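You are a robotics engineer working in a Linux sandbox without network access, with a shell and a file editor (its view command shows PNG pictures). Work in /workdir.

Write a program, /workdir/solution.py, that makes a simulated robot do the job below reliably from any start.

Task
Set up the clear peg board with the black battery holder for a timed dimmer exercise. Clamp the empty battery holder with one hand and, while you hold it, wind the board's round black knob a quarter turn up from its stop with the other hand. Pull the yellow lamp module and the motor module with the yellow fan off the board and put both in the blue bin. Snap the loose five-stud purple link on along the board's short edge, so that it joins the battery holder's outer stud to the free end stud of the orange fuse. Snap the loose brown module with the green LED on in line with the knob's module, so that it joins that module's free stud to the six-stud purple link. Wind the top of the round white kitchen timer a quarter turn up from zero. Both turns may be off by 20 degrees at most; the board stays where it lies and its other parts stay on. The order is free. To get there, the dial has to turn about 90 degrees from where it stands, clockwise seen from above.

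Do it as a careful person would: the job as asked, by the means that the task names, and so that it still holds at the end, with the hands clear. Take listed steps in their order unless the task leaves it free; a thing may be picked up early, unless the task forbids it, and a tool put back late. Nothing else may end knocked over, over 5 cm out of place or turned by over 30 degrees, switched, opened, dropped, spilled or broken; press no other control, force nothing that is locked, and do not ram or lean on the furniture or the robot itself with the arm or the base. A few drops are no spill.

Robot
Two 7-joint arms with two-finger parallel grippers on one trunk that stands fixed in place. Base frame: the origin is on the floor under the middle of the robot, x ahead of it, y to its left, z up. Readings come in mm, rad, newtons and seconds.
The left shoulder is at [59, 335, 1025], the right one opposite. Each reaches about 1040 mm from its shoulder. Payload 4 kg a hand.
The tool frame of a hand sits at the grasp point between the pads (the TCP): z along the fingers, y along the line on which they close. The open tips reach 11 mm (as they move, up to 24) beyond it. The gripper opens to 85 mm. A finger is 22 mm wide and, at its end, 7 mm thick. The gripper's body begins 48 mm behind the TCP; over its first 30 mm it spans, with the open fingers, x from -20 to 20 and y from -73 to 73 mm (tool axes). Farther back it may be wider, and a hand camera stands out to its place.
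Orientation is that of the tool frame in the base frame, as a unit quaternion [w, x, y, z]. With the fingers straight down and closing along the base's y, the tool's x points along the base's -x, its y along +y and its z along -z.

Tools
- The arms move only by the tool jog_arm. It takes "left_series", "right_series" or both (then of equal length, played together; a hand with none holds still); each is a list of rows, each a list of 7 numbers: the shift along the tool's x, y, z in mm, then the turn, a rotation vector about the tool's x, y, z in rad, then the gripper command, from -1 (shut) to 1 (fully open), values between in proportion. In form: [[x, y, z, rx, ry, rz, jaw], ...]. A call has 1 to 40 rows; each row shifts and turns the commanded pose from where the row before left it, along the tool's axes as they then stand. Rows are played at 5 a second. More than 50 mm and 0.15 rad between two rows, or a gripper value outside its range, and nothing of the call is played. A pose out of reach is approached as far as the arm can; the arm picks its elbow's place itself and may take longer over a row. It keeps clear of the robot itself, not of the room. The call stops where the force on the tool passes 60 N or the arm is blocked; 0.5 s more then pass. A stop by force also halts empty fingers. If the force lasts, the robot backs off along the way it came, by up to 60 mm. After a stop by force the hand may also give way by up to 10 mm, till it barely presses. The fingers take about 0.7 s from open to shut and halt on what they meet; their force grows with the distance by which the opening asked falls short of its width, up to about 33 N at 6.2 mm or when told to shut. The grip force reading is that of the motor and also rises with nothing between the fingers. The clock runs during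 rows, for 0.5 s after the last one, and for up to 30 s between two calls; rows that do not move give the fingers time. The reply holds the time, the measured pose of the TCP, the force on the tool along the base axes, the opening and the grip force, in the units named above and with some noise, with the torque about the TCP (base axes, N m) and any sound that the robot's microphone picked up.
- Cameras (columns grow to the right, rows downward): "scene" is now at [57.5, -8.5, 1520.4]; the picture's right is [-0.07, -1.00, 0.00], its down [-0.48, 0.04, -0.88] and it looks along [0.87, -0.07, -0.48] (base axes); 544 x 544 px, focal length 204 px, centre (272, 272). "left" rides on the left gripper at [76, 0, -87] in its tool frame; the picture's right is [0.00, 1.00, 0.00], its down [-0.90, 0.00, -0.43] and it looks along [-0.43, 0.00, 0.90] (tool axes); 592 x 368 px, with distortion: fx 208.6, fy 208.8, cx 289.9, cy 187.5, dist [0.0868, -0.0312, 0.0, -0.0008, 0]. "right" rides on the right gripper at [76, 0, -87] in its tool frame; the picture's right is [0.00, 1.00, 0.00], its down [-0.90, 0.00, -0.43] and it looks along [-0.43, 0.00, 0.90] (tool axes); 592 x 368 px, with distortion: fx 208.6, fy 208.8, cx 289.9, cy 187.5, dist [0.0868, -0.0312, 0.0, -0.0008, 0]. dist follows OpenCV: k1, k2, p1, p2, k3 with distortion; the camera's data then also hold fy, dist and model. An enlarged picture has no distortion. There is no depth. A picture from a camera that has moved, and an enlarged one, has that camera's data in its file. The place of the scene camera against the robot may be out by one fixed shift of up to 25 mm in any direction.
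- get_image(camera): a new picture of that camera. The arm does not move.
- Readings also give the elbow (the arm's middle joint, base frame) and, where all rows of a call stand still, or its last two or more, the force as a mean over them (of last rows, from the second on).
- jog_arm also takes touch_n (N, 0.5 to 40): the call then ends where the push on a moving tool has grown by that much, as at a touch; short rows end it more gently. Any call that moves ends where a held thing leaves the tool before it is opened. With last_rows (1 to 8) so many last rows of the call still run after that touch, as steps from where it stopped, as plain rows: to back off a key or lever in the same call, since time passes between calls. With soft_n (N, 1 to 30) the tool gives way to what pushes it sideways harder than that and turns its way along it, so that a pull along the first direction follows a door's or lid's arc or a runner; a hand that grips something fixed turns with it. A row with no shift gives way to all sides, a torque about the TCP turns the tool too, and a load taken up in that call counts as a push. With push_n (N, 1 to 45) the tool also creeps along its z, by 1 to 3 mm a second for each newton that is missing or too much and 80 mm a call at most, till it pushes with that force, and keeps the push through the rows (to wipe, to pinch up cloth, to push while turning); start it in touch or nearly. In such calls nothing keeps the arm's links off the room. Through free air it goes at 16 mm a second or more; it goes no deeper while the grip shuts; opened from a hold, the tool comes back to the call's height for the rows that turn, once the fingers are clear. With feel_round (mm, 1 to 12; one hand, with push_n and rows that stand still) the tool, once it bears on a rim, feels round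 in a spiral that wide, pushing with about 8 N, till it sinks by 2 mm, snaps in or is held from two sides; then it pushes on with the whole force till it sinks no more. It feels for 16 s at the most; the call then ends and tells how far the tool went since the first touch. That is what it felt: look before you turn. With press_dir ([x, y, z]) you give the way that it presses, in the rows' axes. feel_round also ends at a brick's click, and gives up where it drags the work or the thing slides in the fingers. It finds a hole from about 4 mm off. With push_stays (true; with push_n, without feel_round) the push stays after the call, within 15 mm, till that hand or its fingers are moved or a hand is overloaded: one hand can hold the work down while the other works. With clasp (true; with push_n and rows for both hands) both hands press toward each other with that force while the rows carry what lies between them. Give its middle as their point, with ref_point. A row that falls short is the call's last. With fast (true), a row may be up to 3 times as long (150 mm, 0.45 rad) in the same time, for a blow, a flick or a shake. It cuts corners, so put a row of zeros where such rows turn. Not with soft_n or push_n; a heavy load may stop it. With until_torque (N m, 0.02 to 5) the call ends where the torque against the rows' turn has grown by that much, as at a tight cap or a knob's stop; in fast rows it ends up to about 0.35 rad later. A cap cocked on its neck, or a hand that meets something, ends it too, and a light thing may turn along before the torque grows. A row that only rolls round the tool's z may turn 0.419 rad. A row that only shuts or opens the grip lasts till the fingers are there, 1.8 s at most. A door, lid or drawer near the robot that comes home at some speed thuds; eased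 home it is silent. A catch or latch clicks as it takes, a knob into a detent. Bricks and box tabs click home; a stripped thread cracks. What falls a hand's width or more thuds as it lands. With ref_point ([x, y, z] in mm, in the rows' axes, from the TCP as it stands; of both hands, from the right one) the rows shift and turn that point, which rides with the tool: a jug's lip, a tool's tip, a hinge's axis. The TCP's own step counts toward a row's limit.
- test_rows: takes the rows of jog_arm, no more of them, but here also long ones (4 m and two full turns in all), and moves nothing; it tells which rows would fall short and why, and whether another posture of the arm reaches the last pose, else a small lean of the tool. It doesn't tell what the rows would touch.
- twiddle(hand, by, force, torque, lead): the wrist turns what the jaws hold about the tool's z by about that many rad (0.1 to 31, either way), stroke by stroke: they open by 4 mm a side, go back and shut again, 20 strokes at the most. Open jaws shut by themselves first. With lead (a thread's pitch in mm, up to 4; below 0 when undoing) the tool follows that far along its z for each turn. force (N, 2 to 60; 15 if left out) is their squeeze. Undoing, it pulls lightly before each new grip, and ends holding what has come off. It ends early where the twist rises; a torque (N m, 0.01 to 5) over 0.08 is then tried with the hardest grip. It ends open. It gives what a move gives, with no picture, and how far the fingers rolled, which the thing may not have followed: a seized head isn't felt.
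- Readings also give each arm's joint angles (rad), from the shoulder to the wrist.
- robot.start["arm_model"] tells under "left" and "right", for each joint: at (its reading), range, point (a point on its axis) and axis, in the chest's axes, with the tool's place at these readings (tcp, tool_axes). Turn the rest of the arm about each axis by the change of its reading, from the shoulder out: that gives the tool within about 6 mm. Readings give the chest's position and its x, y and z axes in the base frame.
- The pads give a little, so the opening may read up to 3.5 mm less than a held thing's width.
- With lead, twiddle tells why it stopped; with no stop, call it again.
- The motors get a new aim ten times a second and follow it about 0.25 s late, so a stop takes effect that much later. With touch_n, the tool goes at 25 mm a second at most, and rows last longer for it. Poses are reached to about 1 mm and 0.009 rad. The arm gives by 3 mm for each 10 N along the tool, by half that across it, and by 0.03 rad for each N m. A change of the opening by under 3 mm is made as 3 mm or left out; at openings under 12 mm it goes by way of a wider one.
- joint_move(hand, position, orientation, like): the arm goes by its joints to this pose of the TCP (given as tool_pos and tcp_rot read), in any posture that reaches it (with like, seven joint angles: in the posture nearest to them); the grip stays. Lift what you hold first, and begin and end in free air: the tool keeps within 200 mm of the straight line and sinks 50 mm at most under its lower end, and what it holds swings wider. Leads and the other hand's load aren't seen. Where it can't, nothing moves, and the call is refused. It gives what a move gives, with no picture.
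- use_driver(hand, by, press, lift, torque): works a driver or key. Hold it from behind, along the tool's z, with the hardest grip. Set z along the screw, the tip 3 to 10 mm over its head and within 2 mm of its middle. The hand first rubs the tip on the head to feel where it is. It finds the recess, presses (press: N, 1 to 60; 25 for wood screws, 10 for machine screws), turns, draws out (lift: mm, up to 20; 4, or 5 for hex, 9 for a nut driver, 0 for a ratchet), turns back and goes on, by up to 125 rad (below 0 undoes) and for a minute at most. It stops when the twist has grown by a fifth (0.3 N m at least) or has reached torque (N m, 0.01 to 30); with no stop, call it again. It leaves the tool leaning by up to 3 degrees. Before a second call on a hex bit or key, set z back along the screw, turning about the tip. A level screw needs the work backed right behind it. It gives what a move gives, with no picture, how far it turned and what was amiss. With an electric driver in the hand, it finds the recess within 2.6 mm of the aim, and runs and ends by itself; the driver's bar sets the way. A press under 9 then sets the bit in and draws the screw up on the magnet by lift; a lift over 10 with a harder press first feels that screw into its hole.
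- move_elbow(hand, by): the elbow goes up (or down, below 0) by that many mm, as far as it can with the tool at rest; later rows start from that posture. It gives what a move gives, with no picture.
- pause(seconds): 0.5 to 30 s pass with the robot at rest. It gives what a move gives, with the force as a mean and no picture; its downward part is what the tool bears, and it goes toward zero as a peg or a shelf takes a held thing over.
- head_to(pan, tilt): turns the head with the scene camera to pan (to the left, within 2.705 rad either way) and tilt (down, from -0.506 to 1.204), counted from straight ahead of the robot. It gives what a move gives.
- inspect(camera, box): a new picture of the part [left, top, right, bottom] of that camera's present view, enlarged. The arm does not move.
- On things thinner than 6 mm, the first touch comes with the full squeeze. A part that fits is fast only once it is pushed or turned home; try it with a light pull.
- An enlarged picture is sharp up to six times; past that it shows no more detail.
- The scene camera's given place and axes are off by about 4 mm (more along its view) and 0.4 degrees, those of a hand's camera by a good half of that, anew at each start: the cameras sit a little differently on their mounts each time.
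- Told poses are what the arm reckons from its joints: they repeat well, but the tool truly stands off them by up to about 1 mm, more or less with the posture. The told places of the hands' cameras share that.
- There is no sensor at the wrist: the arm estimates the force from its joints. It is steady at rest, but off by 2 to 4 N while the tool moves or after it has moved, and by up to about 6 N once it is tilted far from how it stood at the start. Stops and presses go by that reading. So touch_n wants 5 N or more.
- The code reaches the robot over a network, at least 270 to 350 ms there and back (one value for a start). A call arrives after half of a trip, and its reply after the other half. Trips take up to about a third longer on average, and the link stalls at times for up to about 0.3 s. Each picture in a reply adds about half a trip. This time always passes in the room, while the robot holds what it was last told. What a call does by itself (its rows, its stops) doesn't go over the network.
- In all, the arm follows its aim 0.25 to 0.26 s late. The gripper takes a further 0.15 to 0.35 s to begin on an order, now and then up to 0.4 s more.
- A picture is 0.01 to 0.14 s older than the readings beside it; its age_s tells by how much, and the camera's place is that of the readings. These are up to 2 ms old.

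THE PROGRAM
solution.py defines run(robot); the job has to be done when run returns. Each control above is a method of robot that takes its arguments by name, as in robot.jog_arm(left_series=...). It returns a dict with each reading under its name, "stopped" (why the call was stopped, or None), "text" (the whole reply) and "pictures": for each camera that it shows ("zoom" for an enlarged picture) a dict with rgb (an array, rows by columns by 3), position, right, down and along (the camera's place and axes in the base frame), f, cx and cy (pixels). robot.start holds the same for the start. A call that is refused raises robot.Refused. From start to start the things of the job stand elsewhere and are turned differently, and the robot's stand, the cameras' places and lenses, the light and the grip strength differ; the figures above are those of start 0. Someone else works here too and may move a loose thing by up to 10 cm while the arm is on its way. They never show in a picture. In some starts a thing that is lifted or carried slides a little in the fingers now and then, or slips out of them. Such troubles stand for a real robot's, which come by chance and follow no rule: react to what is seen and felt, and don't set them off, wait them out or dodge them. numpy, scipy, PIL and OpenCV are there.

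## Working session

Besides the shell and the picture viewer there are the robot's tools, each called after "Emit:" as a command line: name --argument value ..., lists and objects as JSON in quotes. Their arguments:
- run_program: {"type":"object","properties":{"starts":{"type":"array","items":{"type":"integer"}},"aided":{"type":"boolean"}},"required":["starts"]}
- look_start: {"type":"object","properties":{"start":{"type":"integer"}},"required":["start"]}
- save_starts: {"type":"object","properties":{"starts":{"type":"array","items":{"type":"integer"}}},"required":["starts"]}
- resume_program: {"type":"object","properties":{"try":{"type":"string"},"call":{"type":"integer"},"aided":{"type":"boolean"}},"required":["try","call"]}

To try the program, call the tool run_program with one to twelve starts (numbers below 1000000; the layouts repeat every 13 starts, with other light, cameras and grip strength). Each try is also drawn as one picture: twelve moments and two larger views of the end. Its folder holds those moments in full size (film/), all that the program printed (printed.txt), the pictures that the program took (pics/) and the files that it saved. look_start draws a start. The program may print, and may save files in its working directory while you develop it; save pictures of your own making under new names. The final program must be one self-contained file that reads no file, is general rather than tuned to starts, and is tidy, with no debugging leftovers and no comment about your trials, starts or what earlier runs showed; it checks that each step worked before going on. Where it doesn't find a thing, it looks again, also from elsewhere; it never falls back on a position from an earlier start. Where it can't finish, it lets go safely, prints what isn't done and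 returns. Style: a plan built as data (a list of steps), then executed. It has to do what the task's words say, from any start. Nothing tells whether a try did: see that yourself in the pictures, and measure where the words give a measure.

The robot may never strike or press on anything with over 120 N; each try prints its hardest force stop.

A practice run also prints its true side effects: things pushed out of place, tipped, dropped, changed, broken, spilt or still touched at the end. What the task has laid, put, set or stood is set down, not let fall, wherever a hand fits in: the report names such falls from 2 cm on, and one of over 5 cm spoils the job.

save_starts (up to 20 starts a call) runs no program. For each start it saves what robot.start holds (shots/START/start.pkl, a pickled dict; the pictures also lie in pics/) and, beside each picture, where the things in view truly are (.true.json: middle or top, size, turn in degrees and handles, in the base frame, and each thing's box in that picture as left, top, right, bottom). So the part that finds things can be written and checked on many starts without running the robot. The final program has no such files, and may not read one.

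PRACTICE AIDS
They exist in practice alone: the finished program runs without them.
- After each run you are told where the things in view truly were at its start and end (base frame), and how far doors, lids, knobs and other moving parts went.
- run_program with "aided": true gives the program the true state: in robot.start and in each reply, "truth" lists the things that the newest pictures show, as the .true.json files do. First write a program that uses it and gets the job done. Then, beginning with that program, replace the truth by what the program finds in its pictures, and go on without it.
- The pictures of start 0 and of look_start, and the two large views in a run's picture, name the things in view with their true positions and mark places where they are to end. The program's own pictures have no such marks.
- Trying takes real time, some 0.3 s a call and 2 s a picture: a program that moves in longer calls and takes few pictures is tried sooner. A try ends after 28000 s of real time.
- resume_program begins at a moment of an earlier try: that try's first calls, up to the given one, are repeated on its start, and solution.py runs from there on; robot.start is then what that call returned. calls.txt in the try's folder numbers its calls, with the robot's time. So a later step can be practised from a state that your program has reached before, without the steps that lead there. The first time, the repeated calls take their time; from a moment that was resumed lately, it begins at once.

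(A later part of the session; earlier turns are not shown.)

```bash
cd /workdir/dev; ls -la; cat mk.sh; wc -l *.py; cat a_head.py
```

```text
total 216
drwxr-xr-x 2 agent agent  4096 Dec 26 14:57 .
drwxr-xr-x 8 agent agent  4096 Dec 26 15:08 ..
-rw-r--r-- 1 agent agent 11380 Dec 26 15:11 a_head.py
-rw-r--r-- 1 agent agent 10546 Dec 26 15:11 b_arm.py
-rw-r--r-- 1 agent agent  5816 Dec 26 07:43 base.py
-rw-r--r-- 1 agent agent  3139 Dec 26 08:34 binopt.py
-rw-r--r-- 1 agent agent 16050 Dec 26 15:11 c_vision.py
-rw-r--r-- 1 agent agent 14970 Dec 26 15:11 d_bench.py
-rw-r--r-- 1 agent agent  2912 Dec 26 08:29 dbg_collect.py
-rw-r--r-- 1 agent agent  1648 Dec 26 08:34 ds.py
-rw-r--r-- 1 agent agent 28221 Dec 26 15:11 e_job.py
-rw-r--r-- 1 agent agent  1402 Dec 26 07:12 kin0.py
-rw-r--r-- 1 agent agent   689 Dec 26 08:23 layouts.py
-rwxr-xr-x 1 agent agent   240 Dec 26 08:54 mk.sh
-rw-r--r-- 1 agent agent   518 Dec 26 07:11 mont.py
-rw-r--r-- 1 agent agent  4434 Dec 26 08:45 mounts.pkl
-rw-r--r-- 1 agent agent  9470 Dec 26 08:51 old_motion.py
-rw-r--r-- 1 agent agent  1964 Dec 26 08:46 p0_models.py
-rw-r--r-- 1 agent agent  9470 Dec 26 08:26 p1_motion.py
-rw-r--r-- 1 agent agent 10850 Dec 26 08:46 p2_vision.py
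-rw-r--r-- 1 agent agent  1659 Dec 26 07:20 rect.py
-rw-r--r-- 1 agent agent   327 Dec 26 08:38 vt.py
-rw-r--r-- 1 agent agent  1834 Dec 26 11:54 x_clamp.py
-rw-r--r-- 1 agent agent  1666 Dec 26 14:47 y_drop.py
-rw-r--r-- 1 agent agent  1718 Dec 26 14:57 y_drop2.py
-rw-r--r-- 1 agent agent  4244 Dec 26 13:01 y_exp.py
-rw-r--r-- 1 agent agent   123 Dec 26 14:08 y_knob.py
-rw-r--r-- 1 agent agent  4115 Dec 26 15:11 z_debug.py
#!/bin/sh
cd /workdir/dev; cat a_head.py b_arm.py c_vision.py d_bench.py e_job.py "$@" > ../solution.py; python3 -m pyflakes ../solution.py 2>/dev/null; python3 -c "import ast;ast.parse(open('../solution.py').read())"; wc -l ../solution.py
   236 a_head.py
   215 b_arm.py
   105 base.py
    57 binopt.py
   315 c_vision.py
   307 d_bench.py
    49 dbg_collect.py
    26 ds.py
   554 e_job.py
    26 kin0.py
     4 layouts.py
    12 mont.py
   244 old_motion.py
    19 p0_models.py
   244 p1_motion.py
   224 p2_vision.py
    29 rect.py
     7 vt.py
    31 x_clamp.py
    30 y_drop.py
    31 y_drop2.py
    74 y_exp.py
     1 y_knob.py
    66 z_debug.py
  2906 total
"""Sets up the peg board for a timed dimmer exercise.

The job is the list PLAN at the end of this file. The head camera finds the things, a hand
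camera measures each again just before it is touched, and every step checks its own result.
Lengths are in mm and angles in degrees unless a comment says otherwise.
"""
import itertools
import math
from collections import Counter, namedtuple
from contextlib import contextmanager
from functools import partial

import cv2
import numpy as np
from scipy.optimize import differential_evolution, least_squares
from scipy.spatial.distance import cdist
from scipy.spatial.transform import Rotation


class Trouble(Exception):
    """A step cannot go on as it was begun."""


# ---------------------------------------------------------------- geometry

UP = np.array([0.0, 0.0, 1.0])
DOWNWARD = np.diag([1.0, -1.0, -1.0])


def wrap(angle):
    return (angle + 180.0) % 360.0 - 180.0


def turn(axis, angle):
    return Rotation.from_euler(axis, angle, degrees=True).as_matrix()


def bearing(vector):
    return math.degrees(math.atan2(vector[1], vector[0]))


def attitude(heading, pitch=0.0):
    """Tool axes: camera side toward `heading`, fingers leaning that way by `pitch`."""
    return turn("z", heading) @ DOWNWARD @ turn("y", pitch)


def lean_and_heading(axes):
    """Split tool axes into a lean (a rotation vector) and the heading under it."""
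    normal = np.cross(-UP, axes[:, 2])
    size = np.linalg.norm(normal)
    lean = normal * math.atan2(size, -axes[2, 2]) / max(size, 1e-9)
    return lean, bearing((Rotation.from_rotvec(-lean).as_matrix() @ axes)[:, 0])


class Pose(namedtuple("Pose", "at axes")):
    """A frame: its origin, and its axes as columns."""

    def point(self, local):
        return self.at + np.asarray(local, float) @ self.axes.T

    def local(self, point):
        return (np.asarray(point, float) - self.at) @ self.axes

    def times(self, other):
        return Pose(self.point(other.at), self.axes @ other.axes)

    def inverse(self):
        return Pose(self.local(np.zeros(3)), self.axes.T)

    def raised(self, height):
        return Pose(self.at + UP * height, self.axes)

    def turned(self, angle):
        return Pose(self.at, turn("z", angle) @ self.axes)

    def backed(self, distance):
        return Pose(self.at - self.axes[:, 2] * distance, self.axes)


class Place(namedtuple("Place", "x y z yaw")):
    """Where a thing stands: the middle of its underside and its turn."""

    @property
    def pose(self):
        return Pose(np.array(self[:3], float), turn("z", self.yaw))

    def point(self, local):
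        return self.pose.point(local)

    def local(self, point):
        return self.pose.local(point)

    def child(self, x, y, z, yaw=0.0):
        return Place(*self.point([x, y, z]), wrap(self.yaw + yaw))

    def distance(self, other):
        return math.hypot(self.x - other.x, self.y - other.y)


def between(start, end, step, swing=None):
    """Poses after `start` up to `end`, turning about the vertical by `swing`."""
    lean0, heading0 = lean_and_heading(start.axes)
    lean1, heading1 = lean_and_heading(end.axes)
    if swing is None:
        swing = wrap(heading1 - heading0)
    angle = math.radians(abs(swing)) + np.linalg.norm(lean1 - lean0)
    count = max(1, math.ceil(max(np.linalg.norm(end.at - start.at) / step, angle / 0.13)))
    return [Pose(start.at + t * (end.at - start.at),
                 Rotation.from_rotvec(lean0 + t * (lean1 - lean0)).as_matrix() @ attitude(heading0 + t * swing))
            for t in np.arange(1, count + 1) / count]


def block(x0, x1, y0, y1, z0, z1, step=math.inf):
    """Points along the edges of a box; its corners alone if no step is given."""
    lines = [np.linspace(low, high, max(2, math.ceil((high - low) / step) + 1))
             for low, high in ((x0, x1), (y0, y1), (z0, z1))]
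    points = np.array(list(itertools.product(*lines)))
    return points[((points == [x0, y0, z0]) | (points == [x1, y1, z1])).sum(axis=1) >= 2]


def rings(circles, count):
    """Points on circles about the z axis, each given as radius and height."""
    angles = np.arange(count) * 2 * math.pi / count
    return np.array([(radius * math.cos(a), radius * math.sin(a), z) for radius, z in circles for a in angles])


def gap(points, obstacles):
    """The least distance from the points to any of the boxes, each given with its place."""
    least = math.inf
    for place, box in obstacles:
        local = place.local(points)
        outside = np.maximum(np.maximum(box.min(axis=0) - local, local - box.max(axis=0)), 0.0)
        least = min(least, np.linalg.norm(outside, axis=-1).min())
    return least


def least_of(cost, searches, crowd, rounds):
    """The best result of several searches for the least cost, each within its own bounds."""
    return min((differential_evolution(cost, bounds, popsize=crowd, maxiter=rounds, tol=0.002, mutation=(0.4, 0.8),
                                       recombination=0.9, seed=seed, polish=False, vectorized=True, updating="deferred")
                for seed, bounds in enumerate(searches)), key=lambda result: result.fun)


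# ---------------------------------------------------------------- the things of the job

# A pattern is a thing seen from above: patches of (colour, weight, x0, x1, y0, y1) at one height.
# It must score `least`; with `partly` one of its colours may be hidden.
Pattern = namedtuple("Pattern", "height turns partly least patches")
# A face is a set of points on a part, or several sets for what can spin, that shows from one side or from all.
Face = namedtuple("Face", "colour weight normal points")
Thing = namedtuple("Thing", "name pattern shape")
Part = namedtuple("Part", "name pattern shape faces width studs seat")


def flanks(colour, weight, x0, x1, y0, y1):
    """A patch and its opposite across the thing's middle."""
    return [(colour, weight, x0, x1, y0, y1), (colour, weight, -x1, -x0, -y1, -y0)]


def grid(xs, ys, zs):
    return np.array(list(itertools.product(xs, ys, zs)), float)


def module_faces(colour, weight):
    """The pale plate of a module with its coloured top."""
    along = range(-30, 31, 10)
    return [Face(colour, weight, UP, grid((-6.5, 6.5), (-33, -27, -20, -14, 14, 20, 27, 33), [PLATE])),
            Face("white", 0.3, UP, grid([0], (-30, -26, 26, 30), [9])),
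            Face("white", 0.5, -UP, grid((-8, 0, 8), (-34, -20, -7, 7, 20, 34), [2.5])),
            Face("white", -0.3, -UP, grid((-15, 15), along, [2.5])),
            *[Face("white", 0.4, [side, 0, 0], grid([11 * side], along, [5])) for side in (1, -1)]]


WORK_AREA = Place(680.0, 0.0, 900.0, 0.0)     # where the search begins; the height is measured
WORK_HALF = (390.0, 660.0)
PLATE, STUD_TOP, STUD_RADIUS = 7.0, 10.0, 4.3   # of every snap part, from its underside
UPPER_LEVEL = 12.2                              # underside of a part that is snapped onto others

BOARD = Thing("peg board", Pattern(14.0, 360, True, 0.3, [
    ("purple", 0.7, 0, 84, 22, 34), ("purple", 0.2, -48, -28, 22, 34), ("purple", 0.6, -72, -12, -90, -78),
    ("purple", 0.6, 40, 100, -90, -78), ("orange", 0.7, -134, -80, -93, -75), ("black", 0.4, -134, -62, 20, 78)]),
    [block(-140, 140, -98, 98, 0, 5), block(-137, -59, 17, 81, 0, 26), block(-49, 105, 21, 35, 0, 15),
     block(-137, -59, -95, -73, 0, 15), block(-77, -7, -91, -77, 0, 22), block(35, 105, -91, -77, 0, 22),
     *[block(x - 11, x + 11, -95, -17, 0, 15) for x in (-14, 42, 98)],
     *[block(x - 8, x + 8, -65, -47, 0, top) for x, top in ((-14, 22), (42, 31), (98, 24))]])
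BOARD_STUDS = np.array([(x, 28, 12.0) for x in (-126, -70, -42, 14, 42, 70)] + [(-126, -84, 12.0), (42, -28, 12.0)]
                       + [(x, -84, 19.4) for x in (-70, -42, -14, 42, 70, 98)])
BOARD_LINKS = [block(-54, 110, 17, 39, -99, 99), block(-82, -2, -95, -73, -99, 99), block(30, 110, -95, -73, -99, 99)]
PROBE_STUDS = [(42.0, 28.0, 15.0), (-42.0, -84.0, 22.2), (70.0, -84.0, 22.2)]
HOLDER, HOLDER_WIDTH = (-98.0, 49.0, 19.0), 59.0
KNOB = (42.0, -56.0, 31.0)                      # the middle of its top
PRESS_SPOTS = [(-98.0, 28.0, 12.0), KNOB, (70.0, -84.0, 22.2), (42.0, -84.0, 22.2),
               (14.0, 28.0, 15.0), (-14.0, -28.0, 15.0), (98.0, -28.0, 15.0)]

MODULE, MODULE_STUDS = block(-11, 11, -39, 39, 0, PLATE, 26), grid([0], (-28, 28), [PLATE])
YELLOW_SPOT = Pattern(20.0, 1, True, 0.12, [
    ("yellow", 1.0, -15, 15, -15, 15), *flanks("yellow", -2, -60, 60, 50, 70), *flanks("yellow", -2, 50, 70, -60, 60)])
BLADES = np.array([np.vstack([grid((8, 15, 22, 28), (-3, 3), [38]) @ turn("z", spin + blade) for blade in (0, 120, 240)])
                   for spin in range(0, 120, 15)])
LAMP = Part("lamp module", YELLOW_SPOT, [MODULE, block(-7, 7, -7, 7, 0, 33)], [
    *module_faces("yellow", 1.4), Face("yellow", -0.4, UP, grid((-13, 13), range(-30, 31, 10), [PLATE])),
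    Face("wood", -0.3, None, grid((-2, 2), (-2, 2), (13, 20, 27)))], 22.6, MODULE_STUDS, (-14, 0))
FAN = Part("fan module", YELLOW_SPOT, [MODULE, rings([(30, 40)], 12), block(-10, 10, -10, 10, 0, 38)], [
    *module_faces("black", 0.4), Face("yellow", 1.0, None, BLADES), Face("yellow", -0.6, None, rings([(40, 38)], 16)),
    Face("wood", -0.3, None, grid((-4, 4), (-4, 4), (13, 20, 26)))], 22.6, MODULE_STUDS, (98, 0))
LINK = Part("five-stud link", Pattern(PLATE, 180, True, 0.3, [
    ("purple", 1.0, -5, 5, -62, 62), *flanks("purple", -0.4, -5, 5, 66, 84), *flanks("purple", -0.4, 12, 20, -62, 62)]),
    [block(-6.5, 6.5, -63, 63, 0, PLATE, 21)], [
        Face("purple", 1.0, None, grid((-4.5, 4.5), (-49, -35, -21, -7, 7, 21, 35, 49), [PLATE])),
        Face("purple", -0.4, None, grid((-11, 11), range(-56, 57, 14), [PLATE])),
        Face("white", 0.4, None, grid((-2, 2), range(-56, 57, 28), [8]))],
    13.3, grid([0], range(-56, 57, 28), [PLATE]), (-126, -28))
LED = Part("LED module", Pattern(PLATE, 180, False, 0.3, [
    ("brown", 1.4, -9, 9, -36, 36), *flanks("brown", -0.5, 14, 22, -36, 36), ("green", 40, -9, 9, -24, 24)]),
    [MODULE], [*module_faces("brown", 1.2), Face("brown", -0.4, UP, grid((-11, 11), range(-30, 31, 10), [PLATE])),
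               Face("green", 0.3, UP, grid([0], (-15, 15), [9])[:, None])], 22.6, MODULE_STUDS, (42, 0))

BIN_SHAPE = [block(-74, -68, -117, 115, 0, 125), block(68, 74, -117, 115, 0, 125),
             block(-74, 74, 103, 115, 0, 125), block(-74, 74, -117, 115, 0, 65)]
BIN_FLOOR, BIN_RIM = 4.0, 125.0
BLUE_BIN, RED_BIN = (Thing(colour + " bin", Pattern(60.0, 1, False, 0.4, [
    (colour, 1.0, -80, 80, -60, 60), ("wood", 0.6, -150, 0, 150, 200), ("wood", 0.6, -150, 0, -200, -150)]),
    BIN_SHAPE) for colour in ("blue", "red"))

DIAL_RADIUS, DIAL_GRIP = 31.0, 43.5
DIAL_SHAPE = [rings([(DIAL_RADIUS, 35.5), (DIAL_RADIUS, 52), (29.5, 57), (26, 60), (22, 61)], 48)]
TIMER = Thing("kitchen timer", Pattern(58.0, 1, False, 0.4, [
    ("white", 1.0, -20, 20, -20, 20), *flanks("white", -0.4, -20, 20, 38, 50), ("white", -0.4, 36, 48, -20, 20),
    *flanks("wood", 0.5, -40, 40, 38, 50)]), [block(-29, 29, -29, 29, 0, 61)])


def room_in_bin(local):
    """The least distance to the bin's walls for sets of points in its frame; below 0 in a wall."""
    x, y, z = np.moveaxis(local, -1, 0)
    inside = np.minimum(np.minimum(67 - abs(x), 103 - y), np.maximum(y + 108, z - 65))
    return np.maximum(np.maximum(z - BIN_RIM, -118 - y), inside).min(axis=-1)
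```

```bash
cd /workdir/dev; cat b_arm.py; cat c_vision.py
```

```text
# ---------------------------------------------------------------- arms

UPPER_ARM, FOREARM, HAND = 420.7, 314.3, 309.5
STRETCH = 728.0                                   # farthest use of shoulder to wrist
ELBOW_LIMIT, WRIST_LIMIT, ROLL_LIMIT = 2.45, 1.99, 2.9   # rad, with a reserve
ELBOW_OUT = 0.2                                   # rad, the elbow's usual lean
GUARD, TOUCH = 8.0, 5.0                           # N: an obstacle, a touch that is meant

# A held part, its pose in the tool frame, its width between the fingers, and the hand's pose when it took it.
Load = namedtuple("Load", "part hold width taken")


def fingertip(opening):
    """How far the fingers reach beyond the grasp point."""
    return float(np.interp(opening, [0, 35, 62, 85], [24.0, 23.3, 19.0, 11.0]))


def hand_points(opening):
    """Points on the outside of a hand, in its tool frame."""
    inner, tip = opening / 2, fingertip(opening)
    knuckle = np.linspace([17, inner + 33, -22], [17, 67 + 0.1 * opening, -74], 6)
    finger = np.vstack([block(-11, 11, inner, inner + 9, tip - 8, tip, 12),
                        block(-11, 11, inner, inner + 13, -18, tip - 14, 14), knuckle, knuckle * [-1, 1, 1]])
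    return np.vstack([finger, finger * [1, -1, 1], block(-20, 20, -42, 42, -105, -48, 21),
                      block(-55, -40, -16, 16, -121, -85, 16), block(66, 98, -13, 13, -117, -86, 32),
                      block(38, 76, -45, 45, -165, -143, 45), rings([(38, z) for z in range(-105, -250, -14)], 12)])


def squared(hold):
    """A part's pose in the tool frame once the pads have centred it and lined it up."""
    across = hold.axes[:, np.argmax(np.abs(hold.axes[1]))]
    axes = Rotation.align_vectors([[0.0, np.sign(across[1]), 0.0]], [across])[0].as_matrix() @ hold.axes
    pinched = np.array([0.0, hold.local([0.0, 0.0, fingertip(0)])[1], STUD_TOP / 2])
    return Pose(hold.point(pinched) * [1, 0, 1] - axes @ pinched, axes)


class Arm:
    """One arm: its reach, its commanded pose and its moves."""

    def __init__(self, robot, name, sounds, slips):
        self.robot, self.name, self.sounds, self.slips = robot, name, sounds, slips
        self.side = 1 if name == "left" else -1
        self.shoulder = np.array(robot.start["chest position"]) + [60.0, 330.0 * self.side, 0.0]
        self.home = Pose(self.shoulder + [240.0, 140.0 * self.side, 155.0], attitude(0.0))
        self.reading = robot.start
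        self.pose = self.measured
        self.opening = 85.0
        self.level = WORK_AREA.z                  # the bench's height as this arm reckons it
        self.load = None

    @property
    def measured(self):
        w, x, y, z = self.reading[self.name + "_tcp_rot"]
        return Pose(np.array(self.reading[self.name + "_tool_pos"], float), Rotation.from_quat([x, y, z, w]).as_matrix())

    @property
    def width(self):
        return self.reading[self.name + "_width"]

    def body(self):
        """Points on the hand and on what it holds, in the tool frame."""
        if not self.load:
            return hand_points(self.opening)
        return np.vstack([hand_points(self.load.width), self.load.hold.point(np.vstack(self.load.part.shape))])

    def outward(self, point):
        return bearing(np.asarray(point)[:3] - self.shoulder)

    def leaned(self, axes, point, angle):
        """The axes leaned so that the fingers point away from the shoulder."""
        heading = self.outward(point)
        return turn("z", heading) @ turn("y", -angle) @ turn("z", -heading) @ axes

    def elbow_and_wrist(self, pose):
        wrist = pose.backed(HAND).at
        span = np.linalg.norm(wrist - self.shoulder)
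        if not 250.0 < span <= STRETCH:
            return None
        along = (wrist - self.shoulder) / span
        foot = (UPPER_ARM ** 2 - FOREARM ** 2 + span ** 2) / (2 * span)
        up = UP - along * along[2]
        up /= np.linalg.norm(up)
        out = math.cos(ELBOW_OUT) * up + math.sin(ELBOW_OUT) * self.side * np.cross(up, along)
        return self.shoulder + foot * along + math.sqrt(UPPER_ARM ** 2 - foot ** 2) * out, wrist

    def bends(self, pose):
        """The angles (rad) of elbow, wrist and roll for a pose; None beyond the stretch."""
        joints = self.elbow_and_wrist(pose)
        if joints is None:
            return None
        elbow, wrist = joints
        upper, fore = (elbow - self.shoulder) / UPPER_ARM, (wrist - elbow) / FOREARM
        x, y, z = fore @ pose.axes
        return math.acos(min(upper @ fore, 1.0)), math.acos(np.clip(z, -1.0, 1.0)), -math.atan2(y, x)

    def reaches(self, *poses):
        """Whether the arm can go through these poses with no joint at its end."""
        bends = [self.bends(pose) for pose in poses]
        if None in bends:
            return False
        bends = np.unwrap(bends, axis=0)
        return bool(np.all(np.abs(bends) <= [ELBOW_LIMIT, WRIST_LIMIT, ROLL_LIMIT]))

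    def spheres(self, pose):
        """The arm from its elbow on as centres and radii."""
        elbow, wrist = self.elbow_and_wrist(pose) or [pose.backed(HAND).at] * 2
        limb = np.vstack([np.linspace(elbow, wrist, 10), np.linspace(wrist, pose.backed(240).at, 3)])
        hand = pose.point(self.body())
        return np.vstack([limb, hand]), np.repeat([52.0, 0.0], [len(limb), len(hand)])

    def gap_to(self, other, other_pose, poses):
        """The least distance to the other arm along some poses of this one."""
        other_points, other_radii = other.spheres(other_pose)
        return min((cdist(points, other_points) - radii[:, None] - other_radii).min()
                   for points, radii in map(self.spheres, poses))

    def drawn_in(self, pose):
        """The pose, moved level toward the shoulder as far as the reach demands."""
        toward = -turn("z", self.outward(pose.at))[:, 0]
        for distance in np.arange(0.0, 400.0, 4.0):
            trial = Pose(pose.at + toward * distance, pose.axes)
            bends = self.bends(trial)
            if bends is not None and bends[1] < WRIST_LIMIT:
                return trial
        return pose

    def route(self, goal, height):
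        """Poses to the goal by way of `height`, turning the way that the wrist allows."""
        out, over = (self.drawn_in(pose.raised(max(0.0, height - pose.at[2]))) for pose in (self.pose, goal))
        swing = wrap(lean_and_heading(goal.axes)[1] - lean_and_heading(self.pose.axes)[1])
        routes = []
        for way in (swing, swing - math.copysign(360.0, swing)):
            poses = between(self.pose, out, 30.0) + between(out, over, 35.0, way) + between(over, goal, 30.0)
            poses = [self.drawn_in(pose) for pose in poses[:-1]] + [goal]
            rolls = np.unwrap([bends[2] for bends in map(self.bends, [self.pose] + poses) if bends])
            routes.append((abs(rolls[-1]) + 0.001 * abs(way), poses))
        return min(routes, key=lambda route: route[0])[1]

    def rows(self, poses):
        jaw = float(np.clip(self.opening / 42.5 - 1.0, -1.0, 1.0))
        rows = []
        for last, pose in zip([self.pose] + poses, poses):
            shift = last.local(pose.at)
            spin = Rotation.from_matrix(last.axes.T @ pose.axes).as_rotvec()
            count = max(1, math.ceil(max(np.linalg.norm(shift) / 48.0, np.linalg.norm(spin) / 0.145)))
            for part in range(count):
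                back = Rotation.from_rotvec(-spin * part / count)
                rows.append([*map(float, back.apply(shift / count)), *map(float, spin / count), jaw])
        return rows

    def jog(self, rows, **options):
        self.reading = self.robot.jog_arm(**{self.name + "_series": rows}, **options)
        for line in self.reading["text"].splitlines():
            if line.startswith("heard"):
                self.sounds.update({sound: line.count(sound) for sound in ("pop", "snap")})
        return self.reading["stopped"]

    def follow(self, poses, **options):
        """Go through the poses. True if a touch that was asked for ended the move."""
        while poses:
            batch = poses[:30]
            stopped = self.jog(self.rows(batch), **options)
            short = "out of reach" in self.reading["text"]
            self.pose = self.measured if stopped or short else batch[-1]
            if self.load and self.width < 3:
                part, self.load = self.load.part, None
                self.slips[part.name] = self.pose.at
                raise Trouble("the %s slipped out of the fingers" % part.name)
            if stopped and "as much as was asked" in stopped:
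                return True
            if stopped and "left the tool" in stopped:
                nearest = np.argmin([np.linalg.norm(pose.at - self.pose.at) for pose in batch])
                poses = poses[min(nearest + 1, len(poses) - 1):]
            elif stopped:
                raise Trouble("the %s arm stopped: %s" % (self.name, stopped))
            elif np.linalg.norm(self.pose.at - batch[-1].at) > 4:
                raise Trouble("the %s arm fell short" % self.name)
            else:
                poses = poses[30:]
        return False

    def line(self, pose, step=20.0, **options):
        return self.follow(between(self.pose, pose, step), **options)

    def grip(self, *openings):
        """Take the fingers to each opening in turn: a halt just short of a thing spares it the jolt."""
        for self.opening in openings:
            self.follow([self.pose] * 2)

    def push(self, force, rows=None, **options):
        """Push along the fingers, standing still unless rows are given."""
        stopped = self.jog(rows or self.rows([self.pose] * 7), push_n=force, **options)
        self.pose = self.measured
        if stopped:
            raise Trouble("the %s arm stopped: %s" % (self.name, stopped))

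    @contextmanager
    def visit(self, pose, opening, touch=False):
        """Go in to a pose, feeling for obstacles, and always come out again the same way.

        With `touch` the move may end early on something; the block is told whether it did.
        """
        outside = self.pose
        try:
            touched = self.line(pose, 5.0, touch_n=TOUCH if touch else GUARD)
            if touched and not touch and np.linalg.norm(self.pose.at - pose.at) > 3:
                raise Trouble("the %s hand met something on its way in" % self.name)
            yield touched
        finally:
            if not self.load and self.opening != opening:
                self.grip(opening)
            self.line(outside, 12.0)
            self.pose = self.measured


# ---------------------------------------------------------------- pictures

def ramp(values, low, high):
    return np.clip((values - low) / (high - low), 0.0, 1.0)


def colours(rgb):
    """How well each pixel fits each colour, from 0 to 1."""
    log = np.log(rgb + 8.0)
    red, blue = log[..., 0] - log[..., 1], log[..., 2] - log[..., 1]
    bright = rgb.max(axis=-1)
    lit = ramp(bright, 25, 42)
    neutral = ramp(np.hypot(red - 0.02, blue + 0.03), 0.19, 0.09)
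    return {
        "purple": ramp(red, 0.12, 0.22) * ramp(blue, -0.10, 0.03) * ramp(red - blue, 0.6, 0.4) * lit,
        "orange": ramp(red, 0.30, 0.42) * ramp(blue, -0.18, -0.30) * ramp(bright, 70, 100),
        "brown": ramp(red, 0.18, 0.25) * ramp(abs(blue + 0.46), 0.26, 0.14) * ramp(bright, 140, 115) * lit,
        "yellow": ramp(blue, -0.55, -0.8) * ramp(red, 0.45, 0.35),
        "green": ramp(red, -0.05, -0.2) * ramp(blue, -0.05, -0.15) * lit,
        "blue": ramp(blue - red, 0.05, 0.25),
        "red": ramp(red, 0.45, 0.65) * ramp(blue, -0.35, -0.25),
        "black": ramp(bright, 75, 50) * neutral,
        "white": ramp(bright, 70, 95) * neutral,
        "wood": ramp(np.hypot(red - 0.15, blue + 0.26), 0.18, 0.12) * lit,
    }


def white_balance(rgb):
    """Gains for a camera's red, green and blue that give the bench in its picture the usual tint of wood."""
    wood = rgb[colours(rgb.astype(np.float32))["wood"] > 0.9] + 8.0
    if len(wood) < 2000:
        return np.ones(3)
    return np.exp(np.clip([0.15, 0.0, -0.24] - np.median(np.log(wood / wood[:, [1]]), axis=0), -0.07, 0.07))


class View:
    """An undistorted picture; `mount` corrects the told place and axes of its camera."""

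    def __init__(self, picture, mount):
        self.picture = picture
        self.rgb = picture["rgb"]
        told = np.column_stack([picture[name] for name in ("right", "down", "along")])
        self.position = picture["position"] + told @ mount[:3]
        self.axes = told @ Rotation.from_rotvec(mount[3:], degrees=True).as_matrix()

    def pixels(self, points):
        seen = (np.asarray(points, float) - self.position) @ self.axes
        centre = [self.picture["cx"] - 0.5, self.picture["cy"] - 0.5]
        return self.picture["f"] * seen[..., :2] / np.maximum(seen[..., 2:], 1.0) + centre

    def meet(self, pixels, height):
        """Where the rays through the pixels meet a level."""
        flat = (np.asarray(pixels, float) + 0.5 - [self.picture["cx"], self.picture["cy"]]) / self.picture["f"]
        rays = flat @ self.axes[:, :2].T + self.axes[:, 2]
        return self.position + rays * ((height - self.position[2]) / rays[..., 2])[..., None]

    def sample(self, points):
        """The colours at a sheet of points, and how far inside the picture each lies."""
        at = self.pixels(points).astype(np.float32)
        inside = np.minimum(at, np.array(self.rgb.shape[1::-1], np.float32) - 1 - at).min(axis=-1)
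        rgb = cv2.remap(self.rgb, at, None, cv2.INTER_LINEAR, borderMode=cv2.BORDER_REPLICATE)
        return rgb.astype(np.float32), inside


def sheet(place, half_x, half_y, height, step):
    """A level grid of points about a place; columns run along its x, rows along its y."""
    x, y = np.meshgrid(*(step * np.arange(-(half // step), half // step + 1) for half in (half_x, half_y)))
    return place.point(np.stack([x, y, np.full_like(x, height, dtype=float)], axis=-1))


def mosaic(views, points):
    """The colours at a sheet of points, each from the view that has it best."""
    rgb = np.zeros(points.shape, np.float32)
    best = np.zeros(points.shape[:2], np.float32)
    for view in views:
        sampled, inside = view.sample(points)
        better = inside > best
        rgb[better], best[better] = sampled[better], inside[better]
    return rgb, best > 0


def match(views, pattern, around, half, step, yaws, known=None):
    """The place near `around` that best fits a colour pattern, and its score up to 1."""
    points = sheet(around._replace(yaw=0.0), *half, pattern.height, step)
    rgb, free = mosaic(views, points)
    if known:
        free &= ~known(points)
    maps = {name: (fit * free).astype(np.float32) for name, fit in colours(rgb).items()}
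    outlines = [np.array([[x0, y0], [x1, y0], [x1, y1], [x0, y1]]) / step for _, _, x0, x1, y0, y1 in pattern.patches]
    radius = int(max(np.linalg.norm(outline, axis=1).max() for outline in outlines)) + 2
    best = -np.inf, None
    for yaw in yaws:
        kernels = {}
        for (colour, weight, *_), outline in zip(pattern.patches, outlines):
            patch = np.zeros((2 * radius + 1,) * 2, np.float32)
            corners = outline @ turn("z", yaw)[:2, :2].T + radius
            cv2.fillConvexPoly(patch, np.rint(corners * 16).astype(np.int32), 1.0, shift=4)
            kernels[colour] = kernels.get(colour, 0) + patch * (weight / patch.sum())
        fits = [cv2.filter2D(maps[colour], -1, kernel, borderType=cv2.BORDER_CONSTANT)
                for colour, kernel in kernels.items()]
        scores = np.mean(fits, axis=0) if pattern.partly else np.sqrt(np.prod(np.clip(fits, 0.0, 1.0), axis=0))
        index = np.unravel_index(np.argmax(scores), scores.shape)
        if scores[index] > best[0]:
            best = float(scores[index]), Place(*points[index][:2], around.z, wrap(yaw))
    return best


def find(views, pattern, around, half, known=None):
    """Match a pattern in every turn, then more finely about the best place."""
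    _, place = match(views, pattern, around, half, 3.0, np.arange(0.0, pattern.turns, 6.0), known)
    size = max(abs(edge) for patch in pattern.patches for edge in patch[2:]) * 1.3 + 15
    return match(views, pattern, place, (size, size), 1.5, place.yaw + np.arange(-4.5, 5.0, 1.5), known)


def stud_pixel(view, point, within):
    """The pixel of the bright round stud near a point, or None."""
    step, radius = 0.4, 14
    points = sheet(Place(*point, 0.0), *[within + radius * step + 1.0] * 2, 0.0, step)
    rgb, inside = view.sample(points)
    if inside[tuple(np.array(inside.shape) // 2)] < 8:
        return None
    pale = cv2.GaussianBlur(np.log(rgb.min(axis=-1) + 20.0), (0, 0), 1.0)
    down, right = np.gradient(pale / step)
    size = np.hypot(right, down) + 0.06
    y, x = np.mgrid[-radius:radius + 1, -radius:radius + 1].astype(np.float32) * step
    distance = np.hypot(x, y) + 1e-6
    ring = np.exp(-0.5 * ((distance - STUD_RADIUS) / 0.4) ** 2)
    ring /= -ring.sum() * distance
    scores = (cv2.matchTemplate(right / size, ring * x, cv2.TM_CCORR)
              + cv2.matchTemplate(down / size, ring * y, cv2.TM_CCORR))
    row, column = np.unravel_index(np.argmax(scores), scores.shape)
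    if scores[row, column] < 0.35 or not (0 < row < len(scores) - 1 and 0 < column < len(scores) - 1):
        return None
    peak = scores[row - 1:row + 2, column - 1:column + 2]
    fine = [0.5 * (a - c) / (a - 2 * b + c) * step for a, b, c in (peak[1], peak[:, 1])]
    return view.pixels(points[row + radius, column + radius] + [*fine, 0.0])


def sight_studs(view, place, studs, within):
    """Those of the studs that show in the view, and their pixels."""
    found = [(stud, stud_pixel(view, place.point(stud), within)) for stud in studs]
    found = [pair for pair in found if pair[1] is not None]
    return (np.reshape([stud for stud, _ in found], (-1, 3)), np.reshape([pixel for _, pixel in found], (-1, 2)))


def stud_errors(view, place, studs, pixels):
    points = place.point(studs)
    return (view.meet(pixels, points[:, 2]) - points)[:, :2]


def fit_studs(view, starts, studs, least, height_doubt=0.1):
    """The place, refined from one of the starts, on which most studs agree; None if fewer than `least` do."""
    def refine(start):
        place = start
        for within in (5.0, 4.0, 2.5):
            seen = sight_studs(view, place, studs, within)
            if len(seen[0]) < least:
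                return 0, None
            place = Place(*least_squares(
                lambda values: np.append(stud_errors(view, Place(*values), *seen), (values[2] - start.z) / height_doubt),
                place, loss="soft_l1", f_scale=0.5).x)
        return np.count_nonzero(np.linalg.norm(stud_errors(view, place, *seen), axis=1) < 1.6), place

    count, place = max(map(refine, starts), key=lambda fit: fit[0])
    return place if count >= least else None


def fit_board(view, place, studs, least, height_doubt=0.1):
    """Like fit_studs; the board's colours leave its place along its length in some doubt."""
    return fit_studs(view, [place.child(shift, 0, 0) for shift in (0, -7, 7)], studs, least, height_doubt)


def adjust(sightings, board, doubt):
    """The camera's mount correction and the board's place that best explain the sighted studs.

    `doubt` tells how far the six parts of the mount and the four of the place may be out.
    """
    doubt = np.array(doubt, float)

    def split(values):
        return values[:6] * doubt[:6], Place(*(np.array(board) + values[6:] * doubt[6:]))

    def errors(values):
        mount, place = split(values)
        misses = np.concatenate([stud_errors(View(picture, mount), place, studs, pixels).ravel()
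                                 for picture, studs, pixels in sightings]) / 0.6
        return np.concatenate([np.arcsinh(misses), values])

    return split(least_squares(errors, np.zeros(10)).x)


def outline(view, place, shape, scale=1.0):
    """The pixels that a shape of convex pieces covers."""
    mask = np.zeros([int(size * scale) for size in view.rgb.shape[:2]], np.uint8)
    for piece in shape:
        corners = (view.pixels(place.point(piece)) + 0.5) * scale - 0.5
        hull = cv2.convexHull(np.rint(np.clip(corners, -5e3, 5e3) * 16).astype(np.int32))
        cv2.fillConvexPoly(mask, hull, 1, shift=4)
    return mask


def fit_outline(views, colour, shape, starts, first_step):
    """The place at which a shape best covers its colour, and how well its rim fits, up to 1."""
    def evidence(view):
        rgb = cv2.GaussianBlur(view.rgb.astype(np.float32), (0, 0), 0.8)
        fits = colours(rgb)
        return fits[colour] - (1 - fits[colour]) * ramp(rgb.max(axis=-1), 45, 70)

    def climb(place, steps, scale):
        images = [cv2.resize(image, [int(size * scale) for size in image.shape[::-1]], interpolation=cv2.INTER_AREA)
                  for image in evidences]

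        def cover(trial):
            return sum(float(image[outline(view, trial, shape, scale) > 0].sum()) for view, image in zip(views, images))

        best = cover(place), place
        for step in steps:
            for _ in range(12):
                trial = max((cover(moved), moved) for moved in (Place(*(best[1] + step * move)) for move in moves))
                if trial[0] <= best[0]:
                    break
                best = trial
        return best

    evidences = [evidence(view) for view in views]
    moves = np.array([[1, 0, 0, 0], [0, 1, 0, 0], [0, 0, 0, 0.5]])[:2 if len(shape) == 1 else 3]
    moves = np.vstack([moves, -moves])
    _, place = max(climb(start, [first_step, first_step / 2, first_step / 4], 0.35) for start in starts)
    _, place = climb(place, [4.0, 2.0, 1.0, 0.5], 1.0)
    within, without = [], []
    for view, image in zip(views, evidences):
        mask, ring = outline(view, place, shape), np.ones((13, 13), np.uint8)
        within += [image[(mask > 0) & (cv2.erode(mask, ring) == 0)]]
        without += [image[(mask == 0) & (cv2.dilate(mask, ring) > 0)]]
    within, without = np.concatenate(within), np.concatenate(without)
    return (within.mean() - without.mean()) / 2 if min(len(within), len(without)) > 200 else 0.0, place


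def fit_pose(views, part, rough):
    """How well a part's faces fit the views, and its pose near a rough place, whichever way up it lies."""
    def blurred(view):
        blur = 1.2 * view.picture["f"] / np.linalg.norm(view.position - rough.pose.at)
        return {name: cv2.GaussianBlur(fit, (0, 0), blur) for name, fit in colours(view.rgb.astype(np.float32)).items()}

    def poses(values):
        axes = Rotation.from_euler("ZXY", values[3:].T, degrees=True).as_matrix()
        return rough.pose.at + values[:3].T - axes @ [0.0, 0.0, 0.6 * height], axes

    def misfit(values):
        at, axes = poses(values)
        score = 0.02 * np.minimum((axes[:, 2] @ part.shape[0].T).min(axis=1) + at[:, 2] - rough.z + 1, 0.0)
        for colour, weight, normal, points in part.faces:
            world = np.einsum("kij,snj->ksni", axes, points.reshape(-1, *points.shape[-2:])) + at[:, None, None]
            fits = []
            for view, fit in zip(views, maps):
                pixels = view.pixels(world).astype(np.float32).reshape(len(at), -1, 2)
                fit = cv2.remap(fit[colour], pixels, None, cv2.INTER_LINEAR).reshape(world.shape[:3]).mean(axis=2)
                if normal is not None:
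                    rays = view.position - at
                    facing = np.sum(axes @ normal * rays, axis=1) / np.linalg.norm(rays, axis=1)
                    fit = (fit - 0.25 * (weight > 0)) * ramp(facing, 0.0, 0.4)[:, None]
                fits.append(fit)
            score += weight * np.mean(fits, axis=0).max(axis=1)
        return -score

    maps, height = [blurred(view) for view in views], np.vstack(part.shape)[:, 2].max()
    best = least_of(misfit, [[(-45, 45), (-45, 45), (0, 60), (-185, 185), (-40, 40), rolls]
                             for rolls in ((-30, 30), (-30, 30), (30, 75), (70, 130), (130, 200))], 25, 150)
    at, axes = poses(best.x[:, None])
    return -best.fun, Pose(at[0], axes[0])


def knob_top(view, point):
    """The middle of the knob's top near a point and the bearing of its white line, or None."""
    step, radius = 0.15, 47
    points = sheet(Place(*point, 0.0), 12.5, 12.5, 0.0, step)
    grey = view.sample(points)[0].mean(axis=-1)
    grey -= 0.6 * cv2.morphologyEx(grey, cv2.MORPH_OPEN, cv2.getStructuringElement(cv2.MORPH_ELLIPSE, (19, 19)))
    middles = points[radius:-radius, radius:-radius]
    aside = np.linalg.norm(middles - point, axis=-1)
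    y, x = np.mgrid[-radius:radius + 1, -radius:radius + 1].astype(np.float32) * step
    disc = (np.hypot(x, y) < radius * step).astype(np.float32)
    total, squares = (cv2.matchTemplate(image, disc, cv2.TM_CCORR) for image in (grey, grey ** 2))
    spread = np.sqrt(np.maximum(squares - total ** 2 / disc.sum(), 0.0) + disc.sum())
    fits = []
    for angle in range(-180, 180, 2):
        cos, sin = math.cos(math.radians(angle)), math.sin(math.radians(angle))
        line = ramp(abs(x * cos + y * sin - 3.5), 3.3, 3.0) * ramp(abs(y * cos - x * sin), 0.8, 0.5)
        line = disc * (line - line.sum() / disc.sum())
        scores = cv2.matchTemplate(grey, line / np.linalg.norm(line), cv2.TM_CCORR) / spread - 0.02 * aside
        _, likeness, _, (column, row) = cv2.minMaxLoc(scores)
        fits.append((likeness, angle, row, column))
    likeness, angle, row, column = max(fits)
    return (middles[row, column], angle) if likeness > 0.7 else None


def dial_scale(view, timer):
    """The marks on the side of the dial that faces the camera, unrolled in half degrees."""
    angles = np.radians(bearing(view.position - timer.pose.at) + np.arange(-60.0, 60.0, 0.5))
    around, height = np.meshgrid(angles, np.arange(36.5, 50.0, 0.5))
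    rgb, _ = view.sample(timer.pose.at + np.stack([DIAL_RADIUS * np.cos(around), DIAL_RADIUS * np.sin(around), height], -1))
    grey = np.log(rgb.mean(axis=-1) + 4.0)
    return cv2.GaussianBlur(grey, (0, 0), 1.0) - cv2.GaussianBlur(grey, (61, 1), 14.0)


def dial_shift(before, after, most):
    """How far the marks have moved clockwise between two unrolled scales, or None."""
    scores = []
    for shift in range(-8, int(2 * most)):
        old, new = before[2:-2, max(shift, 0):][:, :before.shape[1] - abs(shift)], after[:, max(-shift, 0):]
        scores.append((cv2.matchTemplate(new[:, :old.shape[1]], old, cv2.TM_CCOEFF_NORMED).max(), shift / 2))
    likeness, angle = max(scores)
    return angle if likeness > 0.45 else None
```

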